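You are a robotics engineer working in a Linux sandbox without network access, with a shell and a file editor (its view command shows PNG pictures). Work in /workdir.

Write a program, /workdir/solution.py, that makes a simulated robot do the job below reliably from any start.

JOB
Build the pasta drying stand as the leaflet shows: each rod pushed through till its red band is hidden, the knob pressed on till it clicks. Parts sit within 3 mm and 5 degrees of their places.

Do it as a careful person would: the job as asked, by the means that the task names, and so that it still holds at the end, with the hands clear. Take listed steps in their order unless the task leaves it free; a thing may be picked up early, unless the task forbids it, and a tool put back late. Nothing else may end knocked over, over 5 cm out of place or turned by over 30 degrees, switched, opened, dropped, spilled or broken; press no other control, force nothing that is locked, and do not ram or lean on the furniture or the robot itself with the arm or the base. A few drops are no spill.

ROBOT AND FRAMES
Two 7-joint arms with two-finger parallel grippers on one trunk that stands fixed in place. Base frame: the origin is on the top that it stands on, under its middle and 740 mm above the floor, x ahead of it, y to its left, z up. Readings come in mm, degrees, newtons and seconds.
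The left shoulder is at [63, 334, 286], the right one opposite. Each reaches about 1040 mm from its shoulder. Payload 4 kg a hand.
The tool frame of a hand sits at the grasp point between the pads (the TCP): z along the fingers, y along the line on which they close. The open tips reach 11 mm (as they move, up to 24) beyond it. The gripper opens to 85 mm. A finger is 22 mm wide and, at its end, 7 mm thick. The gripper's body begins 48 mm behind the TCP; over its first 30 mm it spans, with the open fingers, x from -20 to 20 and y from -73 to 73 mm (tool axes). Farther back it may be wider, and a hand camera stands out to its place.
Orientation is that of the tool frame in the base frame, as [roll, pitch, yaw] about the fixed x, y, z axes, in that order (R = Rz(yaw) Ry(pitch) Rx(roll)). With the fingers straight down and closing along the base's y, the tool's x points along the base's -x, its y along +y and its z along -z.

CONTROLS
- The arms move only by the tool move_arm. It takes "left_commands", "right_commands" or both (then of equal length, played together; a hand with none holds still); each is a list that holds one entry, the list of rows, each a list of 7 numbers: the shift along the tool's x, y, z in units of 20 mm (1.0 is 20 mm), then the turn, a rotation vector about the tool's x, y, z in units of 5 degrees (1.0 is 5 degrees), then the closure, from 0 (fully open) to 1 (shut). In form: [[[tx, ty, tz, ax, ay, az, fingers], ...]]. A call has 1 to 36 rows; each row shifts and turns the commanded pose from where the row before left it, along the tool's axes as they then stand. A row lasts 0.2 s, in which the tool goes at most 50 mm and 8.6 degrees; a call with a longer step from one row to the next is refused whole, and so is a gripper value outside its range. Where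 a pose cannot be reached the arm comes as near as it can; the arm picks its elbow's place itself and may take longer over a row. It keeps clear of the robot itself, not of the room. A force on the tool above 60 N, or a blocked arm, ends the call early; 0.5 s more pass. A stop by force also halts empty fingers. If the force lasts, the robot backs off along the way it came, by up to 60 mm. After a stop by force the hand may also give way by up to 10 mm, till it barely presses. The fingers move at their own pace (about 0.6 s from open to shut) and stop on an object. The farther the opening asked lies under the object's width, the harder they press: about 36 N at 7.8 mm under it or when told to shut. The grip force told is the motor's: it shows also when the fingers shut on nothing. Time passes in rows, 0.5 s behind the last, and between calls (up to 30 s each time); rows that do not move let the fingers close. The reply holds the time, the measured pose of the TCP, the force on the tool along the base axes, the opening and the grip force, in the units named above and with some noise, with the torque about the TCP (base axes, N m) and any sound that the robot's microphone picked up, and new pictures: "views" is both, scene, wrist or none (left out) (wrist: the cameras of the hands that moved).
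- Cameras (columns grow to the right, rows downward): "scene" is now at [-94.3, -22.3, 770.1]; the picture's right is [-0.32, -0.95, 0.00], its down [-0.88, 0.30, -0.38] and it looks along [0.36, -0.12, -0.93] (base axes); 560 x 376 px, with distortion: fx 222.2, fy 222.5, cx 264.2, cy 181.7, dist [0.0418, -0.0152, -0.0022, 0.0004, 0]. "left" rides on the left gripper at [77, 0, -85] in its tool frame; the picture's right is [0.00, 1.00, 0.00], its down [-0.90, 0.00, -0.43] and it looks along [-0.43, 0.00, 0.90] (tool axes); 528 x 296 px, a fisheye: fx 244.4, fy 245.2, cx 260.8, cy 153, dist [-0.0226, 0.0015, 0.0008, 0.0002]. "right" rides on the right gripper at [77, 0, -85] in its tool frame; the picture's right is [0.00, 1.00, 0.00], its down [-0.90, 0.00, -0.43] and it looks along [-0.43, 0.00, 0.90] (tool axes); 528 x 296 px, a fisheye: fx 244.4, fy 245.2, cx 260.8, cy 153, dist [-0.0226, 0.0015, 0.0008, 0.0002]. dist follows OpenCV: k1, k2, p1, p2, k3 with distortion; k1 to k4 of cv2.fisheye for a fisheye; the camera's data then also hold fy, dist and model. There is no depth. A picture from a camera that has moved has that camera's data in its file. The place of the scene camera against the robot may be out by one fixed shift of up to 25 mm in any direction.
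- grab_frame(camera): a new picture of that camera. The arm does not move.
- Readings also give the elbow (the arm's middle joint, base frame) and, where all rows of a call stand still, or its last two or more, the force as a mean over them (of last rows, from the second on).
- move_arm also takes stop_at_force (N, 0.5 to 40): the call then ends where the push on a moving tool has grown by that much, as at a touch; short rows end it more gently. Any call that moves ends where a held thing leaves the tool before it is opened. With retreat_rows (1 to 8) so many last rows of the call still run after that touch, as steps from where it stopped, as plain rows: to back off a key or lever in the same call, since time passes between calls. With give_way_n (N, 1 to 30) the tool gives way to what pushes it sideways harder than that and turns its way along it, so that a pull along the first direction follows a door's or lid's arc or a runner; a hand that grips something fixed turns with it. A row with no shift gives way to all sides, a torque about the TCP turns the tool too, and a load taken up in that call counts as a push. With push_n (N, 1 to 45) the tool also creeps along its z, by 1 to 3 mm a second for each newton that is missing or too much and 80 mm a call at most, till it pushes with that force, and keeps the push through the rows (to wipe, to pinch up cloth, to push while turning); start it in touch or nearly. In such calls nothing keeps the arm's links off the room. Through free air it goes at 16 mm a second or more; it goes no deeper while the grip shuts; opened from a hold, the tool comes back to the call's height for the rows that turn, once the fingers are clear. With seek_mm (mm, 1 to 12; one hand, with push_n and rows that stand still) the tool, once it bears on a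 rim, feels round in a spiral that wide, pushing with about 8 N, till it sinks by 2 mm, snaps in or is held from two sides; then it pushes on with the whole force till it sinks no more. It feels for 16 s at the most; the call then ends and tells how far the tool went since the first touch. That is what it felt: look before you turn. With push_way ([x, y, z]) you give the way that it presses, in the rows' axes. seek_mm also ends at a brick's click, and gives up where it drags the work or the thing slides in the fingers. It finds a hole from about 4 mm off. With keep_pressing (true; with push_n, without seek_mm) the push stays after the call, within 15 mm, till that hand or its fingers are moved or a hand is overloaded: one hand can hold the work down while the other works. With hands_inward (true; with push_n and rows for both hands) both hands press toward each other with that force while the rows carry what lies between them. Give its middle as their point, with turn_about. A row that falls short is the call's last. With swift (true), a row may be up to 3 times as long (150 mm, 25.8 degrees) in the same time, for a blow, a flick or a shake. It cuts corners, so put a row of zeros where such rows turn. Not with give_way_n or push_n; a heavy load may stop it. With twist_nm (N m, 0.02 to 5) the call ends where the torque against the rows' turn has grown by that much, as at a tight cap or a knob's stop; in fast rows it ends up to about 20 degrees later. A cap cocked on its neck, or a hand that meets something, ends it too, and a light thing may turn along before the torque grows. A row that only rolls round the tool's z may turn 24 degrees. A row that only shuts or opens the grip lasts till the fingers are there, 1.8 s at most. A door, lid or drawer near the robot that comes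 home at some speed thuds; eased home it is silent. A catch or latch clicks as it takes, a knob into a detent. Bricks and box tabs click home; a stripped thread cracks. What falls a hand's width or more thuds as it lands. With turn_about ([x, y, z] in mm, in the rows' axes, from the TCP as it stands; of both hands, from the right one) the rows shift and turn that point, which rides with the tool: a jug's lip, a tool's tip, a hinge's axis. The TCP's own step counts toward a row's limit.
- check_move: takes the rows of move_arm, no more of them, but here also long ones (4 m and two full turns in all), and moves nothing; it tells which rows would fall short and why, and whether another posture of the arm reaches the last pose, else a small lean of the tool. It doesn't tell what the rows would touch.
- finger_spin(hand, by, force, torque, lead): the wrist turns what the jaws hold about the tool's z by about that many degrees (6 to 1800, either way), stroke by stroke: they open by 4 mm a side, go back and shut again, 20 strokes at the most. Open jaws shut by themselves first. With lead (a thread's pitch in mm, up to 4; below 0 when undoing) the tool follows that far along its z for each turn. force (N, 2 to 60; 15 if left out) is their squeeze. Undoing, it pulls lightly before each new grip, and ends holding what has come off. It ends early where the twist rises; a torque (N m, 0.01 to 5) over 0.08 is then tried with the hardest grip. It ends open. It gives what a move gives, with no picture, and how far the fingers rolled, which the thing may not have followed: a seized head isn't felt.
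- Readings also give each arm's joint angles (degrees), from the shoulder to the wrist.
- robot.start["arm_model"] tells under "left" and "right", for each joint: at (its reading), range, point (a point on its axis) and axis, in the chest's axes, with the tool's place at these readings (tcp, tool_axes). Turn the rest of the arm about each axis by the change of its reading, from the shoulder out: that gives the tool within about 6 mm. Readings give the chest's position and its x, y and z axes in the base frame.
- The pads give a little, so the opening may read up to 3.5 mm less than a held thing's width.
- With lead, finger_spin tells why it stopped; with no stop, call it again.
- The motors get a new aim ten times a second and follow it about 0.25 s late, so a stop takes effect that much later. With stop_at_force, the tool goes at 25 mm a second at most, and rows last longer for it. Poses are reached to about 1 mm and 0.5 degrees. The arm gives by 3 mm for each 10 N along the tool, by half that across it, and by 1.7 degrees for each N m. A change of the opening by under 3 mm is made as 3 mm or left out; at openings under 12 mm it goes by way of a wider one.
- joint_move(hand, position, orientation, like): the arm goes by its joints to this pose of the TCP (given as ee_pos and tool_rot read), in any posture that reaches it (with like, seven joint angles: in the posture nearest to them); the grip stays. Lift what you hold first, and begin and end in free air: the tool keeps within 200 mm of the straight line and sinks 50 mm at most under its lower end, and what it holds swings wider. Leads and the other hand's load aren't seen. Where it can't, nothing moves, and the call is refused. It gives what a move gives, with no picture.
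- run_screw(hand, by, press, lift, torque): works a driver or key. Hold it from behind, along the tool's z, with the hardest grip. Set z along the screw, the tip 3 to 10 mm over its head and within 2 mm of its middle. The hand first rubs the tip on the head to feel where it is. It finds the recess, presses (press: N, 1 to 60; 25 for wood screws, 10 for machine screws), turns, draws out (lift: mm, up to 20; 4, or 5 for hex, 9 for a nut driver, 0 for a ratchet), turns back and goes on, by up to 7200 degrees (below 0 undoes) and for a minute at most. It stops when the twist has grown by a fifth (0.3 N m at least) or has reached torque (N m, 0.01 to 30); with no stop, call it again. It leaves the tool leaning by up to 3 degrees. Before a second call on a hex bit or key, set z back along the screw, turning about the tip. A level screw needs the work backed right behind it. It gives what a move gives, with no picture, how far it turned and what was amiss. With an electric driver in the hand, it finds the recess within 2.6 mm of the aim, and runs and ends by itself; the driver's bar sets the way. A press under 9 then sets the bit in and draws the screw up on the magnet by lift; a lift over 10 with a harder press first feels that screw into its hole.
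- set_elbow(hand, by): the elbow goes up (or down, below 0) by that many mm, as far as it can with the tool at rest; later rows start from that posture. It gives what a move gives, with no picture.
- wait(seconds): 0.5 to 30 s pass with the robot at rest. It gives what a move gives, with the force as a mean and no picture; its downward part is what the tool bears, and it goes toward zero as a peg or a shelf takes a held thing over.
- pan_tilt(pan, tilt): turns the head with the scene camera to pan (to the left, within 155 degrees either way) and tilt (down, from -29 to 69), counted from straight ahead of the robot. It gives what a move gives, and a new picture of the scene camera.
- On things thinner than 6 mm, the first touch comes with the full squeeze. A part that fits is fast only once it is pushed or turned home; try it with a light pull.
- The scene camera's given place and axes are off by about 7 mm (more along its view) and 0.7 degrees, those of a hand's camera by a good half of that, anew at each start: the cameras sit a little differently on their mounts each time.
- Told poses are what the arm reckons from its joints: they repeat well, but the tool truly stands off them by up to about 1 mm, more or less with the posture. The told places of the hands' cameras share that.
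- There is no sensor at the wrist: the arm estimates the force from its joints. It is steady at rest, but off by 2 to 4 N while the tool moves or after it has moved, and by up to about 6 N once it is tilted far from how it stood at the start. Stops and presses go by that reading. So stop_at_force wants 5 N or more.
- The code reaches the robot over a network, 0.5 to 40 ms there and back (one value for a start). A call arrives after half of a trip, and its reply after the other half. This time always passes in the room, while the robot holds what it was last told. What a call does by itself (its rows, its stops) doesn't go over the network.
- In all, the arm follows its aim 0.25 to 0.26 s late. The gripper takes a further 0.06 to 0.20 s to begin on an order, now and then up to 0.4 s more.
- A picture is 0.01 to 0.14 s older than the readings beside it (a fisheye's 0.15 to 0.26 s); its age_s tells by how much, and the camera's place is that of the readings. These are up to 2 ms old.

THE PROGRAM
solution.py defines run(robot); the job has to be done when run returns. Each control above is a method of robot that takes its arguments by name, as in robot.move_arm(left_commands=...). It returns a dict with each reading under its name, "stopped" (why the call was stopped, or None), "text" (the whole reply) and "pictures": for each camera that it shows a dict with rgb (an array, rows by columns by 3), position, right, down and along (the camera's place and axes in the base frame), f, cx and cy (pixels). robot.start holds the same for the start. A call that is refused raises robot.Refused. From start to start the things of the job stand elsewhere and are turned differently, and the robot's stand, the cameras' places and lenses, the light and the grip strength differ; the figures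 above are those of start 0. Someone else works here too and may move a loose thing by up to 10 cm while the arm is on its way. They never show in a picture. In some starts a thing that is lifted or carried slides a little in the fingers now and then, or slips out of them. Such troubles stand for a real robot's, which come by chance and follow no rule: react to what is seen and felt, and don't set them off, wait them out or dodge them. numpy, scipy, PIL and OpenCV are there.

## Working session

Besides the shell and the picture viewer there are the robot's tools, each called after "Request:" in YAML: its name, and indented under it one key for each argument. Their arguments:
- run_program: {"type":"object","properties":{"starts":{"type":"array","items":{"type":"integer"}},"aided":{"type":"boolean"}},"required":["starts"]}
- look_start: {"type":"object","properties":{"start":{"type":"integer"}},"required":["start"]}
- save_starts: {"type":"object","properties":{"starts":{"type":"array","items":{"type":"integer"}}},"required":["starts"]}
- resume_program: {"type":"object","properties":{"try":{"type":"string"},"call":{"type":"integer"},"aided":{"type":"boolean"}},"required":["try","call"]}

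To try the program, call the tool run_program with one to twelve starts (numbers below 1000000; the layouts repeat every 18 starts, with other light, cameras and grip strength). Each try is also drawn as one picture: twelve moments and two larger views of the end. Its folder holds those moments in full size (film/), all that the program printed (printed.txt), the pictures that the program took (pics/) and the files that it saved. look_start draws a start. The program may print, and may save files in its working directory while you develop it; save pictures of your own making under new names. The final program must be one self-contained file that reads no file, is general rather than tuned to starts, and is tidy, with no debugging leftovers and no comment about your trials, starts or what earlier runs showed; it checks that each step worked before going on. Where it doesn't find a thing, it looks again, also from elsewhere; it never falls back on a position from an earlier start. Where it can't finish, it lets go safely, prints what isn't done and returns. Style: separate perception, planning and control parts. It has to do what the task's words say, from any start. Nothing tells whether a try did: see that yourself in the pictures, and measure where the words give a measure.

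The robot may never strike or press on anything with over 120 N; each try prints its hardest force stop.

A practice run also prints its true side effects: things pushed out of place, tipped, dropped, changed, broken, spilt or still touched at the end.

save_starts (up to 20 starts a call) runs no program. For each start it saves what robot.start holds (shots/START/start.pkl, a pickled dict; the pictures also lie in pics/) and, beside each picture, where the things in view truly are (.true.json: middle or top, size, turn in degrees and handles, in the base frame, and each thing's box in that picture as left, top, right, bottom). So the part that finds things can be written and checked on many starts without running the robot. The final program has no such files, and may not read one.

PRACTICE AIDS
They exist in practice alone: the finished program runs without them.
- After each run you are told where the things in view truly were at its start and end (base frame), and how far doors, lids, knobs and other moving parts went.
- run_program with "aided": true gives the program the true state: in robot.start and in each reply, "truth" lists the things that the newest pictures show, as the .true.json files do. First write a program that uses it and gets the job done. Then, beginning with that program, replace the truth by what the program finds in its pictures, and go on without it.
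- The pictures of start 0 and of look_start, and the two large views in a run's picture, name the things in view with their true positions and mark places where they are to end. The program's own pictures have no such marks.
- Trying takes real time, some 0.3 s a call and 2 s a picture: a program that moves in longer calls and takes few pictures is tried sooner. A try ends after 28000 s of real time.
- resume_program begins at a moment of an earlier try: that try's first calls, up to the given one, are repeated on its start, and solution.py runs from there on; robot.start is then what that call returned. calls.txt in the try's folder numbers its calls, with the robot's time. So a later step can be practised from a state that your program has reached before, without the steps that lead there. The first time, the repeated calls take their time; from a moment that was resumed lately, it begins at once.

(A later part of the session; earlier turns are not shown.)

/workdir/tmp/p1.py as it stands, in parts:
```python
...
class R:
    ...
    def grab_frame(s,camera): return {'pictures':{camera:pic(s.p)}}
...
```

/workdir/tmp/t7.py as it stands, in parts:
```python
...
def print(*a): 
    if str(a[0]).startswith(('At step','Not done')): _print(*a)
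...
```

```bash
cd /workdir && cat src/h_job.py
```

```text
# =============================================================================
# Control: moving and looking
# =============================================================================

KIT = {LowerBar: 1, UpperBar: 1, Post: 1, Rod: 9, Knob: 1}
CREEP = 1.8             # a rod that is so far off centre is shifted back


class Observer:
    """Moves the hands through free air and keeps track of the parts."""

    def __init__(self, robot):
        self.rig = Rig(robot)
        self.hands = self.left, self.right = self.rig.hands
        self.world = World(self.hands)

    def route(self, hand, tools):
        """The hand's space, and its route to the first tool pose or None."""
        space = self.world.space(hand)
        posture = space.posture_for(tools, hand.joints)
        return space, None if posture is None else space.path(hand.joints, posture)

    def try_to_go(self, hand, *tools, rest=0):
        """Takes a hand through free air to the first pose, ready to slide through the others."""
        other = self.rig.other(hand)
        goal = self.world.space(hand, alone=True).posture_for(tools, hand.joints)
        if goal is None:
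            return False
        stops = [goal, *(hand.chain.follow(goal, tool) for tool in tools[1:])]
        needed = np.vstack([arm_spheres(hand.chain, q, OPEN) for q in stops if q is not None])
        if not other.busy and sphere_gap(other.spheres(), needed) < 25:
            self.park(other, needed)
        space, route = self.route(hand, tools)
        if not other.busy and (route is None or len(route) > 3):
            self.park(other, np.vstack([needed, hand.spheres()]))
            space, route = self.route(hand, tools)
        if route:
            hand.travel(space, route, tools, rest)
        return bool(route)

    def go(self, hand, *tools, rest=0):
        if not self.try_to_go(hand, *tools, rest=rest):
            raise Trouble(f"the {hand.side} arm has no free path to {tools[0][:3, 3].round()}")

    def get_ready(self, hand, *tools):
        """After a change of aim: goes to the first pose unless the arm can slide through the others."""
        if not self.world.space(hand).can_follow(hand.joints, tools[1:]):
            debug("not ready", hand.side)
            self.go(hand, *tools, rest=2)

    def park(self, hand, needed):
        """Takes an empty hand aside, clear of these spheres, which the other arm needs."""
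        space = self.world.space(hand)
        options = [(tool, q) for tool in parking_poses(hand)
                   if (q := space.posture_for([tool], hand.joints)) is not None and space.gap(q)[0] > 30]
        options.sort(key=lambda option: -min(sphere_gap(arm_spheres(hand.chain, option[1], OPEN), needed), 45))
        for tool, q in options[:3]:
            if np.linalg.norm(hand.pose[:3, 3] - tool[:3, 3]) < 40:
                return
            if route := space.path(hand.joints, q):
                hand.travel(space, route, [tool])
                return

    def look(self, hand, tools, keenness=2.0):
        """A picture from the handiest of these tool poses, or None if none can be reached."""
        for tool in rank_viewpoints(self.world, hand, tools, keenness):
            if self.try_to_go(hand, tool, rest=2):
                return hand.picture()
        return None

    def look_from_two_sides(self, hand, point, elevations, distances):
        """Pictures of a point, about a right angle apart, by the hand that helps this one."""
        views, azimuths = [], azimuth_of(hand.pose[:3, 2]) + np.arange(-120, 121, 15)
        for _ in range(2):
            view = self.look(self.rig.other(hand), viewpoints(point, azimuths, elevations, distances), 1.0)
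            if view is None:
                break
            views.append(view)
            debug(" view", view.eye - point)
            azimuths = azimuths[np.abs(np.abs(wrap(azimuths - azimuth_of(view.eye - point))) - 90) < 40]
        if not views:
            raise Trouble(f"the other hand cannot get a look at the {hand.part.name}")
        return views

    def overview(self):
        """Pictures of the whole table."""
        views = []
        for hand, places in zip(self.hands, SURVEY):
            hand.set_opening(OPEN, 0)
            views += [self.look(hand, viewpoints_like(*place), 150.0) for place in places]
        return [view for view in views if view]

    def closer_views(self):
        """Yields pairs of nearer pictures, strip by strip of the table."""
        for y in (-150, -420, 120, -690, 390):
            hand = self.left if y > 0 else self.right
            views = [self.look(hand, viewpoints_like((x + 90, y + aside, 330), (x, y, 0), azimuth), 60.0)
                     for x, aside, azimuth in ((110, 60, 180), (370, -60, 0))]
            yield [view for view in views if view]

    def missing(self):
        return [kind for kind, count in KIT.items() if len(self.world.all_of(kind)) < count]

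    def note_loose_parts(self, views):
        world = self.world
        wanted = {kind: count - sum(type(part) is kind for part in world.built) for kind, count in KIT.items()}
        found = find_parts(views, world.ground, [kind for kind in KIT if wanted[kind]])
        found.sort(key=lambda part: -part.rating)
        world.loose = [part for kind in KIT for part in [p for p in found if type(p) is kind][:wanted[kind]]]
        debug("found", [(p.name[:5], *p.centre.round().astype(int).tolist(), round(float(p.rating), 2)) for p in world.loose])

    def find_loose_parts(self, views):
        """Notes the parts in these views, and adds more views while some are missing."""
        self.note_loose_parts(views)
        closer = self.closer_views()
        while self.missing() and (more := next(closer, None)) is not None:
            views += more
            self.note_loose_parts(views)

    def survey(self):
        """The first look: at the table, the cameras' mounts and the parts."""
        world, views = self.world, self.overview()
        calibrate(views)
        ground = Ground(views)
        ground.find_fixtures(views, [])
        world.ground = ground
        self.find_loose_parts(views)
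        ground.find_fixtures(views, world.loose)

    def search(self):
        """Looks for all parts anew."""
        world = self.world
        if len(world.built) == 1:
            world.loose.append(world.built.pop())
        views = self.overview()
        if world.built:
            self.locate_stand(views)
        self.find_loose_parts(views)

    def locate_stand(self, views):
        """Finds the crossed foot bars, near their last place or anywhere; the rest of the stand follows."""
        world = self.world
        lower = world.the(LowerBar)
        feet = find_feet(views, world.ground, world.built)
        if feet is None:
            views += next(self.closer_views())
            feet = find_feet(views, world.ground, world.built)
        if feet is None:
            raise Trouble("the stand cannot be found")
        debug("feet", d6(inverse(lower.pose) @ feet.pose), feet.rating)
        world.move_stand(lower, feet.pose)
        if np.linalg.norm(feet.pose[:3, 3] - world.site) > 25:
            world.site = feet.pose[:3, 3] * [1, 1, 0]


# =============================================================================
# Control: taking and setting down
# =============================================================================

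class Handler(Observer):
    """Takes loose parts and sets them down."""

    def check_place(self, part, view):
        """Measures a loose part anew, where it is thought to lie."""
        seen = copy.copy(part)
        fit = Fit({seen: resting_slack(part) * [1, 1, 0.25, 0.3, 0.3, 1]}, [view], 9.0)
        debug("check", part.name, seen.centre - part.centre, sup(fit, seen))
        if not recognised(fit, seen):
            raise Trouble(f"the {part.name} is not where it was")
        part.pose = seen.pose

    def take(self, hand, grip):
        """Picks a part up."""
        part = grip.part
        debug("take", part.name, hand.side, part.centre.round(), grip.cost, grip.opening, self.rig.reading["time"])
        self.world.tried.append(grip.tool)
        hand.set_opening(OPEN, 0)
        self.go(hand, *picking(grip.tool), rest=2)
        tool, centre = grip.tool, part.centre
        self.check_place(part, hand.picture())
        # A ball fits the fingers any way round.
        tool = hand.origin = shifted(tool, part.centre - centre) if isinstance(part, Knob) else grip.tool
        opening = fingers_fit(self.world, hand, grip, tool, [part], least=-0.5)
        if opening is None:
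            raise Trouble(f"there is no room for the fingers at the {part.name}")
        self.get_ready(hand, *picking(tool))
        hand.set_opening(opening, 0)
        if hand.slide(backed(tool, 14 + part.width), speed=80, rest=1) or not hand.feel_to(tool, 7):
            hand.slide(backed(tool, HOVER))
            raise Trouble(f"the fingers met something at the {part.name}")
        hand.squeeze(part)
        if not hand.holds(part):
            debug("  opening", hand.opening)
            hand.set_opening(opening)
            hand.slide(backed(tool, HOVER))
            raise Trouble(f"the fingers missed the {part.name}")
        part.pose, part.carrier, hand.part = inverse(tool) @ part.pose, hand.side, part
        if hand.slide(shifted(tool, 12 * Z), speed=40) or hand.slide(*picking(tool)[2:], speed=100, rest=2):
            raise Trouble(f"the {part.name} did not come along")
        self.check_hold(hand)

    def check_hold(self, hand):
        """Measures how a part lies in the hand that carries it.  Returns the picture."""
        part, view = hand.part, hand.picture()
        if not hand.holds(part):
            raise Trouble(f"the {part.name} has slipped out of the fingers")
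        if isinstance(part, Knob):      # its ball hides the neck from this camera
            return view
        rated = []
        for slid in {0.0, lengthwise_shift(part, [view])}:
            for reach in (6.0, 14.0):
                seen = copy.copy(part)
                seen.pose = part.pose @ pose(slid * part.axis)
                fit = Fit({seen: np.multiply(held_slack(part), reach / 6)}, [view], reach)
                rating = fit.share(seen) + fit.share(seen, *marks_of(seen)) - 0.02 * reach - 0.1 * bool(slid)
                debug(" hold", d6(seen.pose @ inverse(part.pose)), sup(fit, seen), hand.opening, rating)
                self.views = [view]
                rated.append((rating, slid, seen))
                if rating > 0.8:
                    break
        rating, slid, seen = max(rated, key=lambda item: item[0])
        if rating < 0.25 or abs(slid) > 15:
            raise Trouble(f"the {part.name} does not lie in the fingers as it should")
        part.pose = seen.pose
        return view

    def let_go(self, hand, opening, retreat=60.0):
        part, tool = hand.part, hand.pose
        hand.set_opening(opening, 3)
        if part:
            part.pose, part.carrier = tool @ part.pose, None
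        hand.part, hand.steadying = None, False
        hand.slide(backed(hand.aim, retreat), speed=100, rest=2)

    def lower_onto_table(self, hand, tool, opening):
        if hand.feel_to(shifted(tool, 6 * Z), 7):
            hand.slide(shifted(tool, -1 * Z), speed=12, stop_at_force=7)
        if hand.pose[2, 3] - tool[2, 3] > 7:
            hand.slide(shifted(tool, LIFT * Z), speed=80)
            raise Trouble(f"something lies where the {hand.part.name} is to go")
        self.let_go(hand, opening, HOVER)

    def set_down(self, hand, grip, place):
        """Lays the carried part on the table and measures where it lies."""
        part = hand.part
        self.go(hand, *placing(grip.tool_for(place)), rest=2)
        self.check_hold(hand)
        tool = grip.tool_for(place) if isinstance(part, Knob) else place @ inverse(part.pose)
        self.get_ready(hand, *placing(tool))
        opening = fingers_fit(self.world, hand, grip, tool, [part]) or min(grip.openings)
        self.lower_onto_table(hand, tool, opening)
        part.pose = place
        self.check_place(part, hand.picture())

    def move(self, part):
        """Moves a part to where it is handy.  Returns whether there was a way."""
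        plan = plan_aside(self.world, part)
        if plan:
            debug("aside", part.name, apply(plan[2], part.middle))
            self.take(*plan[:2])
            self.set_down(*plan)
        return bool(plan)

    def put_aside(self, part):
        """Moves a part; where it is hemmed in, one of its neighbours goes first."""
        if not (self.move(part) or any(map(self.move, neighbours(self.world, part))) and self.move(part)):
            raise Trouble(f"there is no way to move the {part.name}")

    def put_back(self, hand):
        """Returns the carried part to where it was taken, or else to any free place."""
        part, lying = hand.part, copy.copy(hand.part)
        lying.pose = hand.origin @ part.pose
        spare = (place @ inverse(part.pose) for place in itertools.islice(spare_places(self.world, lying), 20))
        if not isinstance(part, Rod):
            hand.slide(shifted(hand.aim, 40 * Z), speed=60)
        for tool in itertools.chain([hand.origin], spare):
            if self.try_to_go(hand, *placing(tool)):
                hand.slide(shifted(tool, 40 * Z), speed=60)
                self.lower_and_let_go(hand, tool)
                return
        raise Trouble(f"there is no way to put the {part.name} down")

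    def lower_and_let_go(self, hand, tool):
        """Lowers the carried part to this tool pose, or till it bears on something."""
        hand.feel_to(tool, 7, speed=20)
        self.let_go(hand, hand.part.width + 12, HOVER)

    def note_losses(self):
        for hand in self.hands:
            hand.play([], 3 if hand.part else 0)
            if hand.part and not hand.holds(hand.part):
                debug("LOST", hand.part.name, hand.pose[:3, 3])
                self.world.loose.remove(hand.part)
                hand.part = None

    def free_hands(self):
        """Lets go of everything, carefully."""
        for _ in range(3):
            self.note_losses()
            try:
                for hand in self.hands:
                    if hand.part:
                        self.put_back(hand)
            except Trouble as trouble:
                print(f"While putting a part back: {trouble}.")
        for hand in self.hands:
            if hand.part:
                spheres = spheres_along(hand.part.capsules_at(hand.pose @ hand.part.pose))
                self.lower_and_let_go(hand, shifted(hand.aim, -(spheres[:, 2] - spheres[:, 3]).min() * Z))
        if self.left.steadying:
            self.release_post()

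    def release_post(self):
        self.let_go(self.left, HOLD_OPENING, 55)
        self.world.settle_stand()

    def pick_for_stand(self, kind):
        """Takes a part of this kind, after moving it if it lies badly.  Returns the plan."""
< truncated lines 321-474 >
        hold = inverse(path[1]) @ post.pose
        self.measure_post([hand.picture()], [4, 4, 0.5, 0.2, 0.2, 5], 7.0)
        tool = post.pose @ inverse(hold)
        self.get_ready(hand, backed(tool, 55), tool)
        if hand.slide(backed(tool, 25), speed=80) or not hand.feel_to(tool, 6):
            hand.slide(backed(tool, 55))
            raise Trouble("the fingers met something at the post")
        hand.squeeze_gently(post)
        hand.steadying = True
        if not hand.holds(post):
            raise Trouble("the fingers missed the post")
        hold, turn = inverse(hand.pose) @ post.pose, np.clip(turn_needed(world, hole), turn - 6, turn + 6)
        drift = np.clip((world.site - post.centre) * [0.5, 0.5, 0], -1, 1)
        shares = np.sin(np.linspace(0, np.pi / 2, 2 + int(min(abs(turn) / 0.8, 32)))[1:]) ** 2
        stopped = hand.play([shifted(turned(tool, share * turn * Z, post.centre), share * drift)
                             for share in shares], rest=2)
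        world.move_stand(post, hand.pose @ hold)
        if stopped:
            raise Trouble("the stand does not turn")
        self.measure_post([hand.picture()], [2, 2, 1, 0.5, 0.5, 4], 4.0)

    def steady_post(self, hole):
        """Turns the stand, in stages, till this hole faces the right hand, and holds it there."""
        for _ in range(5):
            self.turn_stand(hole, np.clip(turn_needed(self.world, hole), -32, 32))
            if abs(turn_needed(self.world, hole)) < 7:
                return
            self.release_post()
        raise Trouble("the stand does not turn")

    def rod_pose(self, hole, distance, rise=0.0):
        """The tool pose that has the carried rod so far out of its place in the hole."""
        seat = self.world.the(Post).pose @ hole
        outward = entry_side(seat, entry_azimuth(self.world))
        return threaded(seat[:3, 3] + distance * outward + rise * Z, outward, self.right.part.pose)

    def rod_way(self, hole):
        """The tool's poses: before the hole and above it, level with it, through it, and away."""
        return [self.rod_pose(hole, *place) for place in ((215, 42), (200, 0), (-8, 0), (0, 80))]

    def measure_rod(self, views, reach):
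        """Measures the carried rod together with the post."""
        world, rod = self.world, self.right.part
        post = world.the(Post)
        seen, before = copy.copy(post), rod.pose
        fit = Fit({seen: [1.5, 1.5, 1, 0.4, 0.4, 1], rod: held_slack(rod)}, views, reach,
                  among=[seen, rod, *world.built[3:]])
        debug(" rod", d6(rod.pose @ inverse(before)), sup(fit, rod), "|", sup(fit, seen))
        world.move_stand(post, seen.pose)
        return fit.share(rod) > 0.45

    def thread_rod(self, hole):
        """Brings the carried rod's tip through the hole."""
        hand, rod = self.right, self.right.part
        for attempt in range(3):
            if attempt:
                hand.slide(self.rod_way(hole)[0], speed=100, rest=2)
            views = [self.check_hold(hand), self.left.picture()]
            try_pivots(rod, views[1:], np.arange(-24, 24.1, 0.75))
            seen = self.measure_rod(views, 5.0)
            if seen:
                self.get_ready(hand, *self.rod_way(hole))
            for distance in (200, 177):
                if seen:
                    hand.slide(self.rod_pose(hole, distance), speed=60, rest=2)
                    views.append(self.left.picture())
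                    seen = self.measure_rod(views, 3.0)
            self.views = views
            if not seen:
                continue
            hand.slide(self.rod_pose(hole, 174), speed=20)
            if not (hand.slide(self.rod_pose(hole, 158), speed=8, stop_at_force=6)
                    or hand.slide(self.rod_pose(hole, 90), speed=25, stop_at_force=9, rest=2)):
                self.world.the(Post).filled += 1
                if self.measure_rod([hand.picture(), self.left.picture()], 4.0):
                    return
                self.world.the(Post).filled -= 1
            hand.slide(self.rod_pose(hole, 200), speed=25)
        raise Trouble("the rod does not go into its hole")

    def hide_band(self, seat, outward, home):
        """Pushes the rod till its band peeps out of the far side, and draws it back by as much.

        home is the tool pose that is thought to centre the rod; returns the true one.
        """
        hand = self.right
        for _ in range(3):
            for overshoot in (6, 13, 20):
                hand.feel_to(shifted(home, -overshoot * outward), 12, rest=2)
                red = band_showing(self.left.picture(), seat, -outward)
                debug(" peep", red, (hand.pose[:3, 3] - home[:3, 3]) @ outward, hand.force)
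                if red is None or red > 3:
                    break
            if red and red > 3:
                home = shifted(home, ((hand.pose[:3, 3] - home[:3, 3]) @ outward + red - Rod.SLIVER) * outward)
            hand.settle_at(home, outward)
            red = band_showing(self.left.picture(), seat, -outward)
            debug(" sliver", red)
            if red is None or 0.35 < red < 2.1:
                break
        return home

    def centre_rod(self, hole):
        """Pushes the rod on till its band is hidden, and lets go of it."""
        world, hand, rod = self.world, self.right, self.right.part
        seat = world.the(Post).pose @ hole
        outward, home = entry_side(seat, entry_azimuth(world)), self.rod_pose(hole, 0)
        world.add(rod)
        for attempt in range(3):
            if attempt:
                hand.slide(backed(home, 25), speed=80)
                hand.feel_to(home, 6)
                hand.squeeze(rod)
            home = self.hide_band(seat[:3, 3], outward, home)
            self.let_go(hand, 30, 80)
            red = band_showing(self.left.picture(), seat[:3, 3], -outward)
            debug(" band", red)
            if red is None or red < 2.7:
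                return

    def add_rod(self):
        world = self.world
        hole, rods = Post.holes[len(world.built) - 3], world.loose_ones(Rod)
        self.clear_site()
        self.steady_post(hole)
        if world.tried or plan_assembly(world, rods) is None:
            self.release_post()     # the left arm may be in the way
        self.pick_for_stand(Rod)
        self.go(self.right, *self.rod_way(hole), rest=2)
        if not self.left.steadying:
            self.steady_post(hole)
        self.thread_rod(hole)
        self.centre_rod(hole)
        self.release_post()

    def measure_rods(self, views):
        """Measures the rods of the stand.  Returns how far each is off centre, or NaN if it is unseen."""
        world = self.world
        rods, among, fan = world.all_of(Rod), world.built[2:], Fan(world.the(Post).pose)
        Fit({fan: FLAT}, views, 14.0)
        debug(" fan", d6(inverse(world.the(Post).pose) @ fan.pose))
        world.move_stand(world.the(Post), fan.pose)
        fit = Fit(dict.fromkeys(rods, SEATED), views, 6.0, among=among)
        for rod in rods:
            if shift := lengthwise_shift(rod, views, among):
                rod.pose = rod.pose @ pose(shift * Z)
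                fit = Fit(dict.fromkeys(rods, SEATED), views, 4.0, among=among)
        self.views = views
        debug("rods", rod_offsets(rods), [sup(fit, rod) for rod in rods])
        return np.where([fit.support[rod][TIP, 1] > 2 for rod in rods], rod_offsets(rods), np.nan)

    def shift_rod(self, rod, distance):
        """Takes a rod of the stand by an end and slides it along its z."""
        plan = plan_carry(self.world, self.hands, rod_end_grips(rod))
        if plan is None:
            raise Trouble("no hand can get at a rod that is off centre")
        hand, grip, _ = plan
        tool, axis = grip.tool, rod.pose[:3, 2]
        debug("shift", hand.side, rod.centre, distance, grip.cost, grip.opening, tool[:3, 2])
        self.world.tried.append(tool)
        hand.set_opening(grip.opening, 0)
        self.go(hand, *picking(tool))
        if not hand.slide(backed(tool, 28), speed=80, rest=1) and hand.feel_to(tool, 6, rest=2):
            hand.squeeze_gently(rod)
            if hand.holds(rod):
                hand.settle_at(shifted(hand.pose, distance * axis), axis)
            hand.set_opening(grip.opening)
        hand.slide(backed(hand.aim, HOVER), speed=80)

    def true_rods(self):
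        """Checks from above that each rod is still centred, and shifts those that have crept."""
        world, views = self.world, []
        for elevation in (80, 68, 80, 68, 80):
            world.settle_stand()
            for hand in self.hands:
                hand.set_opening(OPEN, 0)
                views += filter(None, [self.look(hand, views_of_fan(world, hand, elevation), 1.0)])
            offsets = self.measure_rods(views) if views else np.full(len(Post.holes), np.nan)
            if (np.abs(offsets) < CREEP).all():
                self.centred = True
                return
            for rod, offset in zip(world.all_of(Rod), offsets):
                if abs(offset) >= CREEP:
                    self.shift_rod(rod, -offset)
                    views = []
        raise Trouble("the rods cannot all be seen to be centred")

    def press(self, hand, tool):
        """Presses down from this tool pose, a little more each time.  Returns whether it clicked."""
        clicks, idle = self.rig.clicks, hand.force[2]
        for depth in range(2, 26, 2):
            stopped = hand.slide(shifted(tool, -depth * Z), speed=8, stop_at_force=30, rest=2)
            debug("  press", depth, hand.force[2] - idle, hand.pose[2, 3] - tool[2, 3])
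            if self.rig.clicks > clicks or stopped or hand.force[2] - idle > 38:
                break
            if tool[2, 3] - hand.pose[2, 3] > 9:
                break
        hand.slide(shifted(hand.aim, (hand.pose[2, 3] - hand.aim[2, 3]) * Z), speed=25, rest=1)
        return self.rig.clicks > clicks

    def fit_knob(self):
        world = self.world
        post, knob = world.the(Post), world.the(Knob)
        hand, _, place = self.pick_for_stand(Knob)

        def seat():
            return frame(apply(post.pose, KNOB_ON_POST[:3, 3]), Z, (hand.pose @ knob.pose)[:3, 0])

        space = world.space(hand, without=[knob, post], alone=True)
        ways = (placing(place @ pose(axes=rotation(turn * Z)) @ inverse(knob.pose))
                for turn in sorted(range(-180, 180, 15), key=abs))
        if not any(space.hand_gap(way).min() > 0 and self.try_to_go(hand, *way, rest=2) for way in ways):
            raise Trouble("the knob cannot be brought to the post as it is held")
        for _ in range(3):
            hand.slide(shifted(seat() @ inverse(knob.pose), 34 * Z), speed=40, rest=2)
            views = [self.check_hold(hand),
                     *self.look_from_two_sides(hand, place[:3, 3] - 5 * Z, (15, 28), (170, 200))]
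            try_pivots(knob, views[1:], np.arange(-36, 37, 3))
            tool = self.line_up(hand, views, {post: [3, 3, 1, 0.2, 0.2, 0.5]}, seat, Post.PIN + 5)
            hand.slide(shifted(tool, 6 * Z), speed=8, stop_at_force=8, rest=2)
            debug(" on pin", hand.pose[2, 3] - tool[2, 3], hand.force)
            if hand.pose[2, 3] - tool[2, 3] < 9.5:
                self.clicked = self.press(hand, hand.aim)
                self.let_go(hand, 60, 70)
                world.add(knob)
                world.settle_stand()
                self.centred = False
                return
        hand.slide(shifted(hand.aim, 40 * Z), speed=40)
        raise Trouble("the knob does not go onto its pin")

    def click_knob(self):
        """Presses on the knob's top with shut fingers; in a grip it may slide before it clicks."""
        top = self.world.the(Knob).centre + (Knob.RADIUS + finger_reach(0)) * Z
        for hand, turn in itertools.product(self.hands, (0, 90, -90, 180)):
            tool = frame(top, -Z, heading(azimuth_of(top - hand.chain.shoulder) + turn))
            if self.try_to_go(hand, shifted(tool, 45 * Z), tool):
                hand.set_opening(0, 4)
                hand.slide(shifted(tool, 12 * Z), speed=60)
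                hand.slide(shifted(tool, -2 * Z), speed=8, stop_at_force=6)
                self.clicked = self.press(hand, hand.aim)
                hand.slide(shifted(tool, 45 * Z), speed=60)
                break
        if not self.clicked:
            raise Trouble("the knob does not click")

    def next_step(self, attempts):
        """The step that is due, or None.  The knob doesn't wait for rods that will not be centred."""
        count = len(self.world.built)
        steps = [self.lay_lower_bar, self.lay_upper_bar, self.raise_post, *[self.add_rod] * len(Post.holes)]
        if count < len(steps):
            return steps[count]
        if count > len(steps) and not self.clicked:
            return self.click_knob
        if not self.centred and attempts[count, self.true_rods] < 2:
            return self.true_rods
        return self.fit_knob if count == len(steps) else None

    def build(self):
        """Does the steps in their order.  After a trouble it lets go, looks again and goes on."""
        world, attempts, informed = self.world, collections.Counter(), False
        while True:
            try:
                if not informed:
                    attempts[len(world.built), self.search] += 1
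                    self.survey() if world.site is None else self.search()
                    informed = True
                count, step = len(world.built), self.next_step(attempts)
                if step is None:
                    return
                attempts[count, step] += 1
                step()
                debug_step(self)
                world.tried = world.tried if len(world.built) == count else []
            except (Trouble, ValueError) as trouble:
                print(f"At step {len(world.built) + 1}: {trouble}.")
                debug_trouble(self)
                informed = False
                self.free_hands()
                if attempts[len(world.built), self.search] >= 12:
                    return

    def finish(self):
        """Takes the hands away and tells what isn't done."""
        world, faults = self.world, []
        self.free_hands()
        for hand in self.hands:
            with contextlib.suppress(Trouble):
                self.park(hand, spheres_along(world.capsules()))
        for kind, count in KIT.items():
            lacking = count - sum(type(part) is kind for part in world.built)
            if lacking:
                faults.append(f"{kind.name}: {lacking} of {count} not fitted")
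        if not self.centred:
            faults.append("the rods were not all seen to be centred")
        if not self.clicked:
            faults.append("the knob has not clicked")
        print("Not done: " + "; ".join(faults) + "." if faults else "The stand is built.")


def run(robot):
    builder = Builder(robot)
    try:
        builder.build()
    finally:
        builder.finish()
```

```bash
cd /workdir && cp solution.py tmp/final_v9.py && rm -rf src_v9 && cp -r src src_v9 && cat > solution.py <<'EOF'
def run(robot):
    s = robot.start
    print(s["time"], s["right_ee_pos"], s["right_tool_rot"], s["right_gripper_width"], s["text"][:400])
    for i in range(8):
        r = robot.grab_frame(camera="scene" if i % 2 else "right")
        print(r["time"], [(t.get("middle"), t.get("turn", t.get("turned"))) for t in r["truth"] if "rod" in t["name"] and t["middle"][2] < 140])
        if i % 2: robot.wait(seconds=0.5)
EOF
```

```text
(no output)
```

Request:
resume_program:
  try: "059_start267"
  call: 573
  aided: true

```text
start 267: the program crashed; ended at 935 s after 1 calls; force stops 0; side effects: ps rod on the floor; ps post is still touched; picture: runs/060_start267/film.png
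truly, at the start (base frame, mm): lower foot bar middle [308.0, -295.0, 15.0], turned -4.0 degrees; upper foot bar middle [256.0, 36.0, 15.0], turned 142.0 degrees; drilled post middle [269.0, 212.0, 27.0], turned 90.0 degrees; drying rod middle [275.0, -607.0, 18.0], turned 180.0 degrees; drying rod middle [275.0, -577.0, 18.0], turned 180.0 degrees; drying rod middle [275.0, -548.0, 18.0], turned 180.0 degrees; drying rod middle [209.0, -699.0, 6.0], turned -5.0 degrees; drying rod middle [275.0, -491.0, 18.0], turned 180.0 degrees; drying rod middle [275.0, -462.0, 18.0], turned 180.0 degrees; drying rod middle [275.0, -433.0, 18.0], turned 180.0 degrees; drying rod middle [275.0, -404.0, 18.0], turned 180.0 degrees; drying rod middle [275.0, -375.0, 18.0], turned 180.0 degrees; acorn knob middle [328.0, -134.0, 17.0], turned 28.0 degrees
truly, at the end (base frame, mm): lower foot bar middle [312.0, -158.0, 15.0], turned -46.0 degrees; upper foot bar middle [312.0, -158.0, 15.0], turned -136.0 degrees; drilled post middle [312.0, -158.0, 174.0], turned -48.0 degrees; drying rod middle [311.0, -157.0, 271.0], turned 72.0 degrees; drying rod middle [312.0, -158.0, 291.0], turned 92.0 degrees; drying rod middle [312.0, -158.0, 251.0], turned 52.0 degrees; drying rod middle [585.0, -500.0, -107.0], turned -41.0 degrees; drying rod middle [312.0, -157.0, 231.0], turned 32.0 degrees; drying rod middle [312.0, -157.0, 191.0], turned -9.0 degrees; drying rod middle [313.0, -157.0, 211.0], turned 12.0 degrees; drying rod middle [312.0, -158.0, 171.0], turned -28.0 degrees; drying rod middle [313.0, -157.0, 151.0], turned -48.0 degrees; acorn knob middle [383.0, 101.0, 17.0], turned 117.0 degrees
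934.9 [437.0, -504.0, 366.8] [179.8, -0.6, -61.1] 0.0 time: 934.9
left_ee_pos: [307.8, -155.7, 336.7]
left_tool_rot: [-179.8, 50.3, 154.4]
left_ft_force: [-0.9, -4.5, -1.8]
left_torque: [0.43, -0.39, -0.01]
left_gripper_width: 37.6
left_gripper_force: 26.4
left_joint angles: [81.3, 15.5, -4.4, 104.5, 62.7, 49.7, 81.5]
left_elbow: [81.9, 220.1, 691.0]
right_ee_pos: [437.0, -504.0, 366.8]
right_tool_rot: [179.8, -0.6, -61.1]
right_ft_force: [-1.3, 0.4,
Traceback (most recent call last):
  File "solution.py", line 6, in run
    print(r["time"], [(t.get("middle"), t.get("turn", t.get("turned"))) for t in r["truth"] if "rod" in t["name"] and t["middle"][2] < 140])
          ~^^^^^^^^
KeyError: 'time'
```

```bash
cd /workdir && cp tmp/final_v9.py solution.py && ls -d runs/06*
```

```text
runs/060_start267
```

```bash
cd /workdir && cmp solution.py tmp/final_v9.py && for d in runs/04* runs/05*; do grep -H -E "held thing left|slipped out" $d/printed.txt | grep "At step" | sed 's/; the commanded.*//; s/runs.//; s/.printed.txt//' | cut -c1-170; done; echo; ls -d runs/04* runs/05* | wc -l; grep -h -c "did not come along" runs/05[2-9]*/printed.txt | awk '{s+=$1; n++} END{print s, n}'; grep -l "Not done" runs/04*/printed.txt runs/05*/printed.txt
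```

```text
040_start200:At step 12: the right arm was stopped on its way (stopped in row 6 (right hand): the held thing left the tool
040_start206:At step 11: the right arm was stopped on its way (stopped in row 18 (right hand): the held thing left the tool
050_start181:At step 10: the right arm was stopped on its way (stopped in row 12 (right hand): the held thing left the tool
051_start196:At step 1: the left arm was stopped on its way (stopped in row 9 (left hand): the held thing left the tool
052_start216:At step 13: the left arm was stopped on its way (stopped (left hand): the held thing left the tool
055_start222:At step 8: the right arm was stopped on its way (stopped in row 10 (right hand): the held thing left the tool
055_start224:At step 8: the right arm was stopped on its way (stopped in row 14 (right hand): the held thing left the tool
055_start252:At step 11: the right arm was stopped on its way (stopped in row 16 (right hand): the held thing left the tool
056_start230:At step 13: the left arm was stopped on its way (stopped in row 5 (left hand): the held thing left the tool
056_start230:At step 13: the left arm was stopped on its way (stopped in row 13 (left hand): the held thing left the tool
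056_start233:At step 9: the right arm was stopped on its way (stopped in row 4 (right hand): the held thing left the tool
057_start248:At step 1: the left arm was stopped on its way (stopped in row 6 (left hand): the held thing left the tool
058_start255:At step 1: the left arm was stopped on its way (stopped in row 16 (left hand): the held thing left the tool
059_start267:At step 12: the right arm was stopped on its way (stopped in row 16 (right hand): the held thing left the tool
059_start276:At step 2: the right arm was stopped on its way (stopped in row 8 (right hand): the held thing left the tool
059_start306:At step 8: the right arm was stopped on its way (stopped in row 6 (right hand): the held thing left the tool

97
16 74
runs/055_start252/printed.txt
runs/059_start267/printed.txt
```

```bash
cd /workdir && sed -n 318,478p src/h_job.py
```

```text
    def pick_for_stand(self, kind):
        """Takes a part of this kind, after moving it if it lies badly.  Returns the plan."""
        world = self.world
        parts = world.loose_ones(kind)
        plan = plan_assembly(world, parts)
        if plan is None:
            self.put_aside(parts[len(world.tried) % len(parts)])
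            plan = plan_assembly(world, parts)
        if plan is None:
            raise Trouble(f"no hand can take the {kind.name} to the stand")
        self.take(*plan[:2])
        return plan


# =============================================================================
# Control: the steps of the job
# =============================================================================

class Builder(Handler):
    """Each step takes the stand further, or raises Trouble."""

    def __init__(self, robot):
        super().__init__(robot)
        self.clicked = False    # whether the knob has clicked home
        self.centred = False    # whether all rods were seen to be centred

    def clear_site(self):
        """Moves the parts that are in the stand's way, or that would be out of reach later."""
        world = self.world
        for part in world.loose:
            if isinstance(part, (Rod, Knob)) and gap_to_site(world, part) < keep_off(part) - 8:
                self.put_aside(part)
        for part in world.loose:
            if isinstance(part, Knob) and not handy(world, part, part.pose):
                self.move(part)
            elif isinstance(part, Rod) and world.built and plan_assembly(world, [part]) is None:
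                self.move(part)

    def lay_lower_bar(self):
        world = self.world
        bar = world.the(LowerBar)
        if world.site is None:
            world.site = choose_site(world)
            debug("site", world.site)
        self.clear_site()
        if not lower_bar_places(world, bar):
            self.put_aside(world.the(UpperBar))
        if not any(far < 12 and turn < 6 for far, turn in
                   (separation(bar.pose, place) for place in lower_bar_places(world, bar))):
            self.set_down(*self.pick_for_stand(LowerBar))
        world.add(bar)

    def lay_upper_bar(self):
        world = self.world
        lower, bar = world.the(LowerBar), world.the(UpperBar)
        hand, _, place = self.pick_for_stand(UpperBar)
        on_lower = inverse(lower.pose) @ place

        def measure():
            """The tool pose that has the bar in its place."""
            fit = Fit({bar: GRIPPED, lower: FLAT}, [hand.picture()], 6.0)
            debug(" upper", d6(inverse(lower.pose @ on_lower) @ hand.pose @ bar.pose), sup(fit, bar), sup(fit, lower))
            if not recognised(fit, bar) or fit.share(lower) < 0.3:
                raise Trouble("the foot bars are not where they were")
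            return lower.pose @ on_lower @ inverse(bar.pose)

        self.go(hand, *placing(place @ inverse(bar.pose)), rest=2)
        for _ in range(3):
            for height in (24, 19):
                tool = measure()
                hand.slide(shifted(tool, height * Z), speed=40, rest=2)
            hand.slide(shifted(tool, -Z), speed=10, stop_at_force=8, rest=2)
            try:
                far, turn = separation(measure() @ bar.pose, hand.pose @ bar.pose)
            except Trouble:
                far = turn = np.inf
            if far < 3 and turn < 3:
                self.let_go(hand, 70, 70)
                bar.pose = lower.pose @ on_lower
                world.add(bar)
                return
            hand.slide(shifted(hand.aim, 50 * Z), speed=40, rest=2)
        raise Trouble("the upper foot bar does not go into its notch")

    def line_up(self, hand, views, slack, seat, height):
        """Holds the carried part at this height over its seat.  Returns the tool pose at the seat.

        slack names the parts to be measured, and seat() gives the pose that the part is to take.
        """
        part = hand.part
        for reach in (8.0, 3.0):
            before = part.pose
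            fit = Fit({part: held_slack(part), **slack}, views, reach, among=[part, *self.world.built[2:]])
            debug(" line", d6(part.pose @ inverse(before)), d6(inverse(seat()) @ hand.pose @ part.pose), [sup(fit, p) for p in fit.parts])
            tenon_missed = isinstance(part, Post) and fit.share(part, TIP) < 0.19
            if tenon_missed or min(map(fit.share, fit.parts)) < 0.25:
                raise Trouble(f"the {part.name} and its place cannot be made out")
            tool = seat() @ inverse(part.pose)
            self.get_ready(hand, *placing(tool))
            space = self.world.space(hand, without=[part, *slack])
            debug("  gap", space.hand_gap(tool))
            if space.hand_gap(tool)[0] < -3 or hand.slide(shifted(tool, height * Z), speed=40, rest=2):
                raise Trouble(f"the {part.name} cannot be brought to its place as it is held")
            if reach > 3:
                views = [*views, self.rig.other(hand).picture()]
        self.views = views
        return tool

    def raise_post(self):
        world = self.world
        feet, post = Feet(world.the(LowerBar).pose), world.the(Post)
        hand, _, place = self.pick_for_stand(Post)
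        on_feet = inverse(feet.pose) @ place
        self.go(hand, *placing(place @ inverse(post.pose)), rest=2)
        for _ in range(3):
            views = [self.check_hold(hand),
                     *self.look_from_two_sides(hand, place[:3, 3] + 45 * Z, (35, 45), (200, 230))]
            tool = self.line_up(hand, views, {feet: FLAT}, lambda: feet.pose @ on_feet, Post.TENON + 5)
            hand.slide(shifted(tool, -3 * Z), speed=10, stop_at_force=12, rest=2)
            debug(" seated", hand.pose[2, 3] - tool[2, 3], hand.force)
            if hand.pose[2, 3] - tool[2, 3] < 3.5:
                self.let_go(hand, 62, 70)
                post.pose = feet.pose @ on_feet
                world.add(post)
                world.settle_stand()
                self.measure_post([each.picture() for each in self.hands], [3, 3, 0.5, 0.3, 0.3, 4], 5.0)
                return
            hand.slide(shifted(tool, LIFT * Z), speed=30, rest=2)
        raise Trouble("the post does not go into its mortise")

    def measure_post(self, views, slack, reach):
        """Measures the post of the stand; the other parts are taken to follow it.

        Edges in the background can lead a wide search astray, so a narrow one is made as well.
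        """
        world = self.world
        post = world.the(Post)
        fits = [Fit({copy.copy(post): slack}, views, each, among=world.built[3:]) for each in (reach, 2.8)]
        fit = max(fits, key=lambda fit: fit.share(*fit.parts))
        seen, = fit.parts
        debug(" post", seen.centre - post.centre, d6(seen.pose @ inverse(post.pose))[3:], sup(fit, seen))
        if fit.share(seen, RIM) < 0.35 or fit.share(seen, HOLLOW) < 0.35:
            raise Trouble("the post does not stand where it should")
        world.move_stand(post, seen.pose)

    def turn_stand(self, hole, turn):
        """The left hand takes the post above a hole, turns the stand and keeps hold of it.

        The rods lie loose in their holes and creep when the stand is jolted, so it goes gently.
        """
        world, hand = self.world, self.left
        post = world.the(Post)
        path = choose_hold(world, hand, hole, turn)
        debug("steady", turn, path[1][:3, 3], azimuth_of(-path[3][:3, 2]), path[3][2, 2])
        hand.set_opening(HOLD_OPENING, 0)
        self.go(hand, *path, rest=2)
        hold = inverse(path[1]) @ post.pose
        self.measure_post([hand.picture()], [4, 4, 0.5, 0.2, 0.2, 5], 7.0)
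        tool = post.pose @ inverse(hold)
        self.get_ready(hand, backed(tool, 55), tool)
```

```bash
cd /workdir && python3 mk.py dev && cat mk.py | head -70
```

```text
2835 lines; long: []
"""python3 mk.py final|dev : writes solution.py"""
import sys,glob,re,ast
src=''.join(open(f).read() for f in sorted(glob.glob('/workdir/src/*.py')))
out=[l for l in src.split('\n') if not re.match(r'\s*(debug(_\w+)?\(|self\.views = )',l) and not l.endswith('# dev')]
text=re.sub(r'\n{4,}','\n\n\n','\n'.join(out))
text=re.sub(r'([^\n])\n\n(# =====)',r'\1\n\n\n\2',text).replace('"""\n\n\nimport','"""\nimport')
ast.parse(text); assert 'debug' not in text
open('/workdir/tmp/final.py','w').write(text)
if sys.argv[1]=='final': open('/workdir/solution.py','w').write(text)
elif sys.argv[1]=='dev':
    import time
    # frozen copy, so that the sources may be edited while a batch runs
    d=open('/workdir/dev.py').read().replace("''.join(open(f).read() for f in sorted(glob.glob('/workdir/src/*.py')))",repr(src)).replace("open('/workdir/tmp/all.py','w').write(_src)","")
    open('/workdir/solution.py','w').write(d); open('/workdir/tmp/all.py','w').write(src)
print(len(text.split('\n')),'lines; long:',[i+1 for i,l in enumerate(text.split('\n')) if len(l)>112])
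```

Request:
run_program:
  starts: [273,268,271]
  aided: false

```text
start 273: the program ran to its end; ended at 1103 s after 667 calls; force stops 0; side effects: none; picture: runs/061_start273/film.png
truly, at the start (base frame, mm): lower foot bar middle [222.0, -181.0, 15.0], turned -70.0 degrees; upper foot bar middle [270.0, 72.0, 15.0], turned -7.0 degrees; drilled post middle [319.0, 162.0, 27.0], turned 90.0 degrees; drying rod middle [325.0, -657.0, 18.0], turned 180.0 degrees; drying rod middle [325.0, -626.0, 18.0], turned -180.0 degrees; drying rod middle [325.0, -597.0, 18.0], turned -180.0 degrees; drying rod middle [325.0, -568.0, 18.0], turned -180.0 degrees; drying rod middle [325.0, -541.0, 18.0], turned 180.0 degrees; drying rod middle [325.0, -512.0, 18.0], turned 180.0 degrees; drying rod middle [325.0, -483.0, 18.0], turned 180.0 degrees; drying rod middle [325.0, -454.0, 18.0], turned 180.0 degrees; drying rod middle [325.0, -425.0, 18.0], turned -180.0 degrees; acorn knob middle [367.0, -293.0, 17.0], turned -21.0 degrees
truly, at the end (base frame, mm): lower foot bar middle [246.0, -80.0, 15.0], turned -29.0 degrees; upper foot bar middle [246.0, -80.0, 15.0], turned 61.0 degrees; drilled post middle [246.0, -80.0, 174.0], turned -30.0 degrees; drying rod middle [245.0, -80.0, 311.0], turned -49.0 degrees; drying rod middle [245.0, -80.0, 291.0], turned -70.0 degrees; drying rod middle [246.0, -79.0, 251.0], turned -110.0 degrees; drying rod middle [245.0, -80.0, 271.0], turned -91.0 degrees; drying rod middle [247.0, -81.0, 211.0], turned -150.0 degrees; drying rod middle [246.0, -81.0, 231.0], turned 50.0 degrees; drying rod middle [246.0, -80.0, 191.0], turned 10.0 degrees; drying rod middle [245.0, -80.0, 151.0], turned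 -30.0 degrees; drying rod middle [246.0, -81.0, 171.0], turned -10.0 degrees; acorn knob middle [246.0, -80.0, 353.0], turned -75.0 degrees; brood frame middle [235.0, 711.0, 65.0], turned 90.0 degrees
At step 6: there is no room for the fingers at the rod.
At step 9: there is no room for the fingers at the rod.
The stand is built.

start 268: the program ran to its end; ended at 977 s after 550 calls; force stops 0; side effects: none; picture: runs/061_start268/film.png
truly, at the start (base frame, mm): lower foot bar middle [156.0, -182.0, 15.0], turned -92.0 degrees; upper foot bar middle [236.0, 31.0, 15.0], turned 176.0 degrees; drilled post middle [219.0, 162.0, 27.0], turned 90.0 degrees; drying rod middle [225.0, -657.0, 18.0], turned 180.0 degrees; drying rod middle [225.0, -627.0, 18.0], turned 180.0 degrees; drying rod middle [225.0, -598.0, 18.0], turned 180.0 degrees; drying rod middle [225.0, -569.0, 18.0], turned 180.0 degrees; drying rod middle [244.0, -765.0, 6.0], turned -160.0 degrees; drying rod middle [225.0, -512.0, 18.0], turned 180.0 degrees; drying rod middle [225.0, -483.0, 18.0], turned 180.0 degrees; drying rod middle [225.0, -454.0, 18.0], turned 180.0 degrees; drying rod middle [244.0, -250.0, 6.0], turned 80.0 degrees; acorn knob middle [314.0, -101.0, 17.0], turned -71.0 degrees
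truly, at the end (base frame, mm): lower foot bar middle [274.0, -96.0, 15.0], turned -36.0 degrees; upper foot bar middle [274.0, -96.0, 15.0], turned 54.0 degrees; drilled post middle [274.0, -96.0, 174.0], turned -38.0 degrees; drying rod middle [274.0, -96.0, 291.0], turned 103.0 degrees; drying rod middle [275.0, -96.0, 271.0], turned 82.0 degrees; drying rod middle [274.0, -96.0, 251.0], turned 63.0 degrees; drying rod middle [275.0, -96.0, 231.0], turned 42.0 degrees; drying rod middle [274.0, -97.0, 311.0], turned 122.0 degrees; drying rod middle [274.0, -95.0, 211.0], turned 22.0 degrees; drying rod middle [274.0, -96.0, 191.0], turned 3.0 degrees; drying rod middle [274.0, -95.0, 171.0], turned -17.0 degrees; drying rod middle [273.0, -96.0, 151.0], turned 143.0 degrees; acorn knob middle [274.0, -96.0, 353.0], turned -65.0 degrees; brood frame middle [135.0, 711.0, 65.0], turned 90.0 degrees
The stand is built.

start 271: the program ran to its end; ended at 911 s after 555 calls; force stops 0; side effects: none; picture: runs/061_start271/film.png
truly, at the start (base frame, mm): lower foot bar middle [312.0, 63.0, 15.0], turned -90.0 degrees; upper foot bar middle [142.0, 489.0, 15.0], turned 4.0 degrees; drilled post middle [269.0, 412.0, 27.0], turned 90.0 degrees; drying rod middle [275.0, -407.0, 18.0], turned 180.0 degrees; drying rod middle [275.0, -377.0, 18.0], turned 180.0 degrees; drying rod middle [275.0, -348.0, 18.0], turned 180.0 degrees; drying rod middle [315.0, -486.0, 6.0], turned 169.0 degrees; drying rod middle [275.0, -291.0, 18.0], turned 180.0 degrees; drying rod middle [275.0, -262.0, 18.0], turned 180.0 degrees; drying rod middle [275.0, -233.0, 18.0], turned 180.0 degrees; drying rod middle [152.0, -97.0, 6.0], turned -180.0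 degrees; drying rod middle [403.0, 17.0, 6.0], turned -105.0 degrees; acorn knob middle [228.0, 153.0, 17.0], turned 142.0 degrees
truly, at the end (base frame, mm): lower foot bar middle [238.0, 7.0, 15.0], turned -20.0 degrees; upper foot bar middle [238.0, 7.0, 15.0], turned -110.0 degrees; drilled post middle [238.0, 7.0, 174.0], turned -22.0 degrees; drying rod middle [238.0, 7.0, 271.0], turned 98.0 degrees; drying rod middle [239.0, 7.0, 251.0], turned 78.0 degrees; drying rod middle [239.0, 7.0, 231.0], turned 58.0 degrees; drying rod middle [239.0, 8.0, 291.0], turned 118.0 degrees; drying rod middle [238.0, 8.0, 211.0], turned 38.0 degrees; drying rod middle [238.0, 7.0, 191.0], turned 19.0 degrees; drying rod middle [238.0, 7.0, 171.0], turned -1.0 degrees; drying rod middle [239.0, 8.0, 311.0], turned 138.0 degrees; drying rod middle [238.0, 6.0, 151.0], turned -22.0 degrees; acorn knob middle [238.0, 7.0, 353.0], turned 58.0 degrees
The stand is built.
```

```bash
cd /workdir && cp tmp/final_v9.py solution.py
```

```text
(no output)
```

```bash
cd /workdir && cat dev.py | head -60; ls runs/061_start273; f=$(ls runs/061_start273/*.txt | grep -v -E "calls|printed" | head -1); echo $f; grep -n -E "^(found|take|check|site|aside|At step|TROUBLE)" $f | cut -c1-330
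```

```text
import glob
_src=''.join(open(f).read() for f in sorted(glob.glob('/workdir/src/*.py')))
exec(compile(_src,'/workdir/tmp/all.py','exec'))
open('/workdir/tmp/all.py','w').write(_src)
import pickle,time
_out=[None]
import builtins
def print(*a,**k):
    if 'file' in k or 'runs' not in __import__('os').getcwd(): return builtins.print(*a,**k)
    _out[0]=_out[0] or open('log.txt','w'); builtins.print(*a,file=_out[0],flush=True)
    if str(a[0]).startswith(('At step','While','Not done','The ','LOST','INJECT')): builtins.print(*a)
def debug(*a): print(*[np.round(x,2) if isinstance(x,(float,np.floating,np.ndarray,tuple)) else x for x in a])
_log=[None]
def debug_reply(r):
    if 'runs' in __import__('os').getcwd():
        _log[0]=_log[0] or open('joints.txt','w')
        print(r['time'],r['left_ee_pos'],r['left_joint angles'],r['right_ee_pos'],r['right_joint angles'],r['left_gripper_width'],r['right_gripper_width'],(r['stopped'] or '')[:70],file=_log[0],flush=True)
        if r.get('truth'):
            t=r['truth']; t=t['things'] if isinstance(t,dict) else t
            with open('truth.txt','a') as f: print(__import__('json').dumps([r['time'],[[x['name'],x.get('centre'),x.get('yaw'),x.get('tilt')] for x in t]]),file=f)
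    for l in r['text'].split('\n'):
        if any(k in l.lower() for k in ('sound','click','thud','heard','crack')): print('  HEARD',l[:150],r['time'])
def d6(T): return np.r_[T[:3,3],rotation_vector(T[:3,:3])].round(2)
def sup(f,p): return ' '.join(f'{int(b)}/{int(a)}' for a,b in f.support[p] if a)
np.set_printoptions(precision=2,suppress=True,linewidth=170)
import sys,types,traceback
_m=types.ModuleType('sol'); _m.__dict__.update(globals()); sys.modules['sol']=_m
for _k,_v in list(globals().items()):
    if isinstance(_v,type) and _v.__module__ in (__name__,'builtins') and _v.__name__==_k and ('class '+_k) in _src: _v.__module__='sol'
def checkpoint(job,name):
    r=job.rig.robot; job.rig.robot=None; rd=job.rig.reading; job.rig.reading={k:v for k,v in rd.items() if k!='pictures'}
    pickle.dump(job,open(name+'.pkl','wb')); job.rig.robot=r
    print('== checkpoint',name,'time',rd['time'])
def restore(robot,path):
    job=pickle.load(open(path,'rb')); job.rig.robot=robot; return job

def debug_step(job):
    print('== step',len(job.world.built),'done at',job.rig.reading['time'],'cpu',round(time.process_time()))
    if len(job.world.built) in (2,3,12,13): _dump(job,f'step{len(job.world.built)}')
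_n=[0]
def _dump(job,name):
    r=job.rig.robot; job.rig.robot=None; rd=job.rig.reading; job.rig.reading={k:v for k,v in rd.items() if k!='pictures'}
    pickle.dump(job,open(name+'.pkl','wb')); job.rig.robot=r; job.rig.reading=rd
def debug_trouble(job):
    _n[0]+=1; print('== TROUBLE',_n[0],'at',job.rig.reading['time'])
    if _n[0]<7: _dump(job,f'trouble{_n[0]}')
calls.txt
film
film.png
joints.txt
log.txt
pics
printed.txt
solution.py
step12.pkl
step13.pkl
step2.pkl
step3.pkl
trouble1.pkl
trouble2.pkl
runs/061_start273/joints.txt
```

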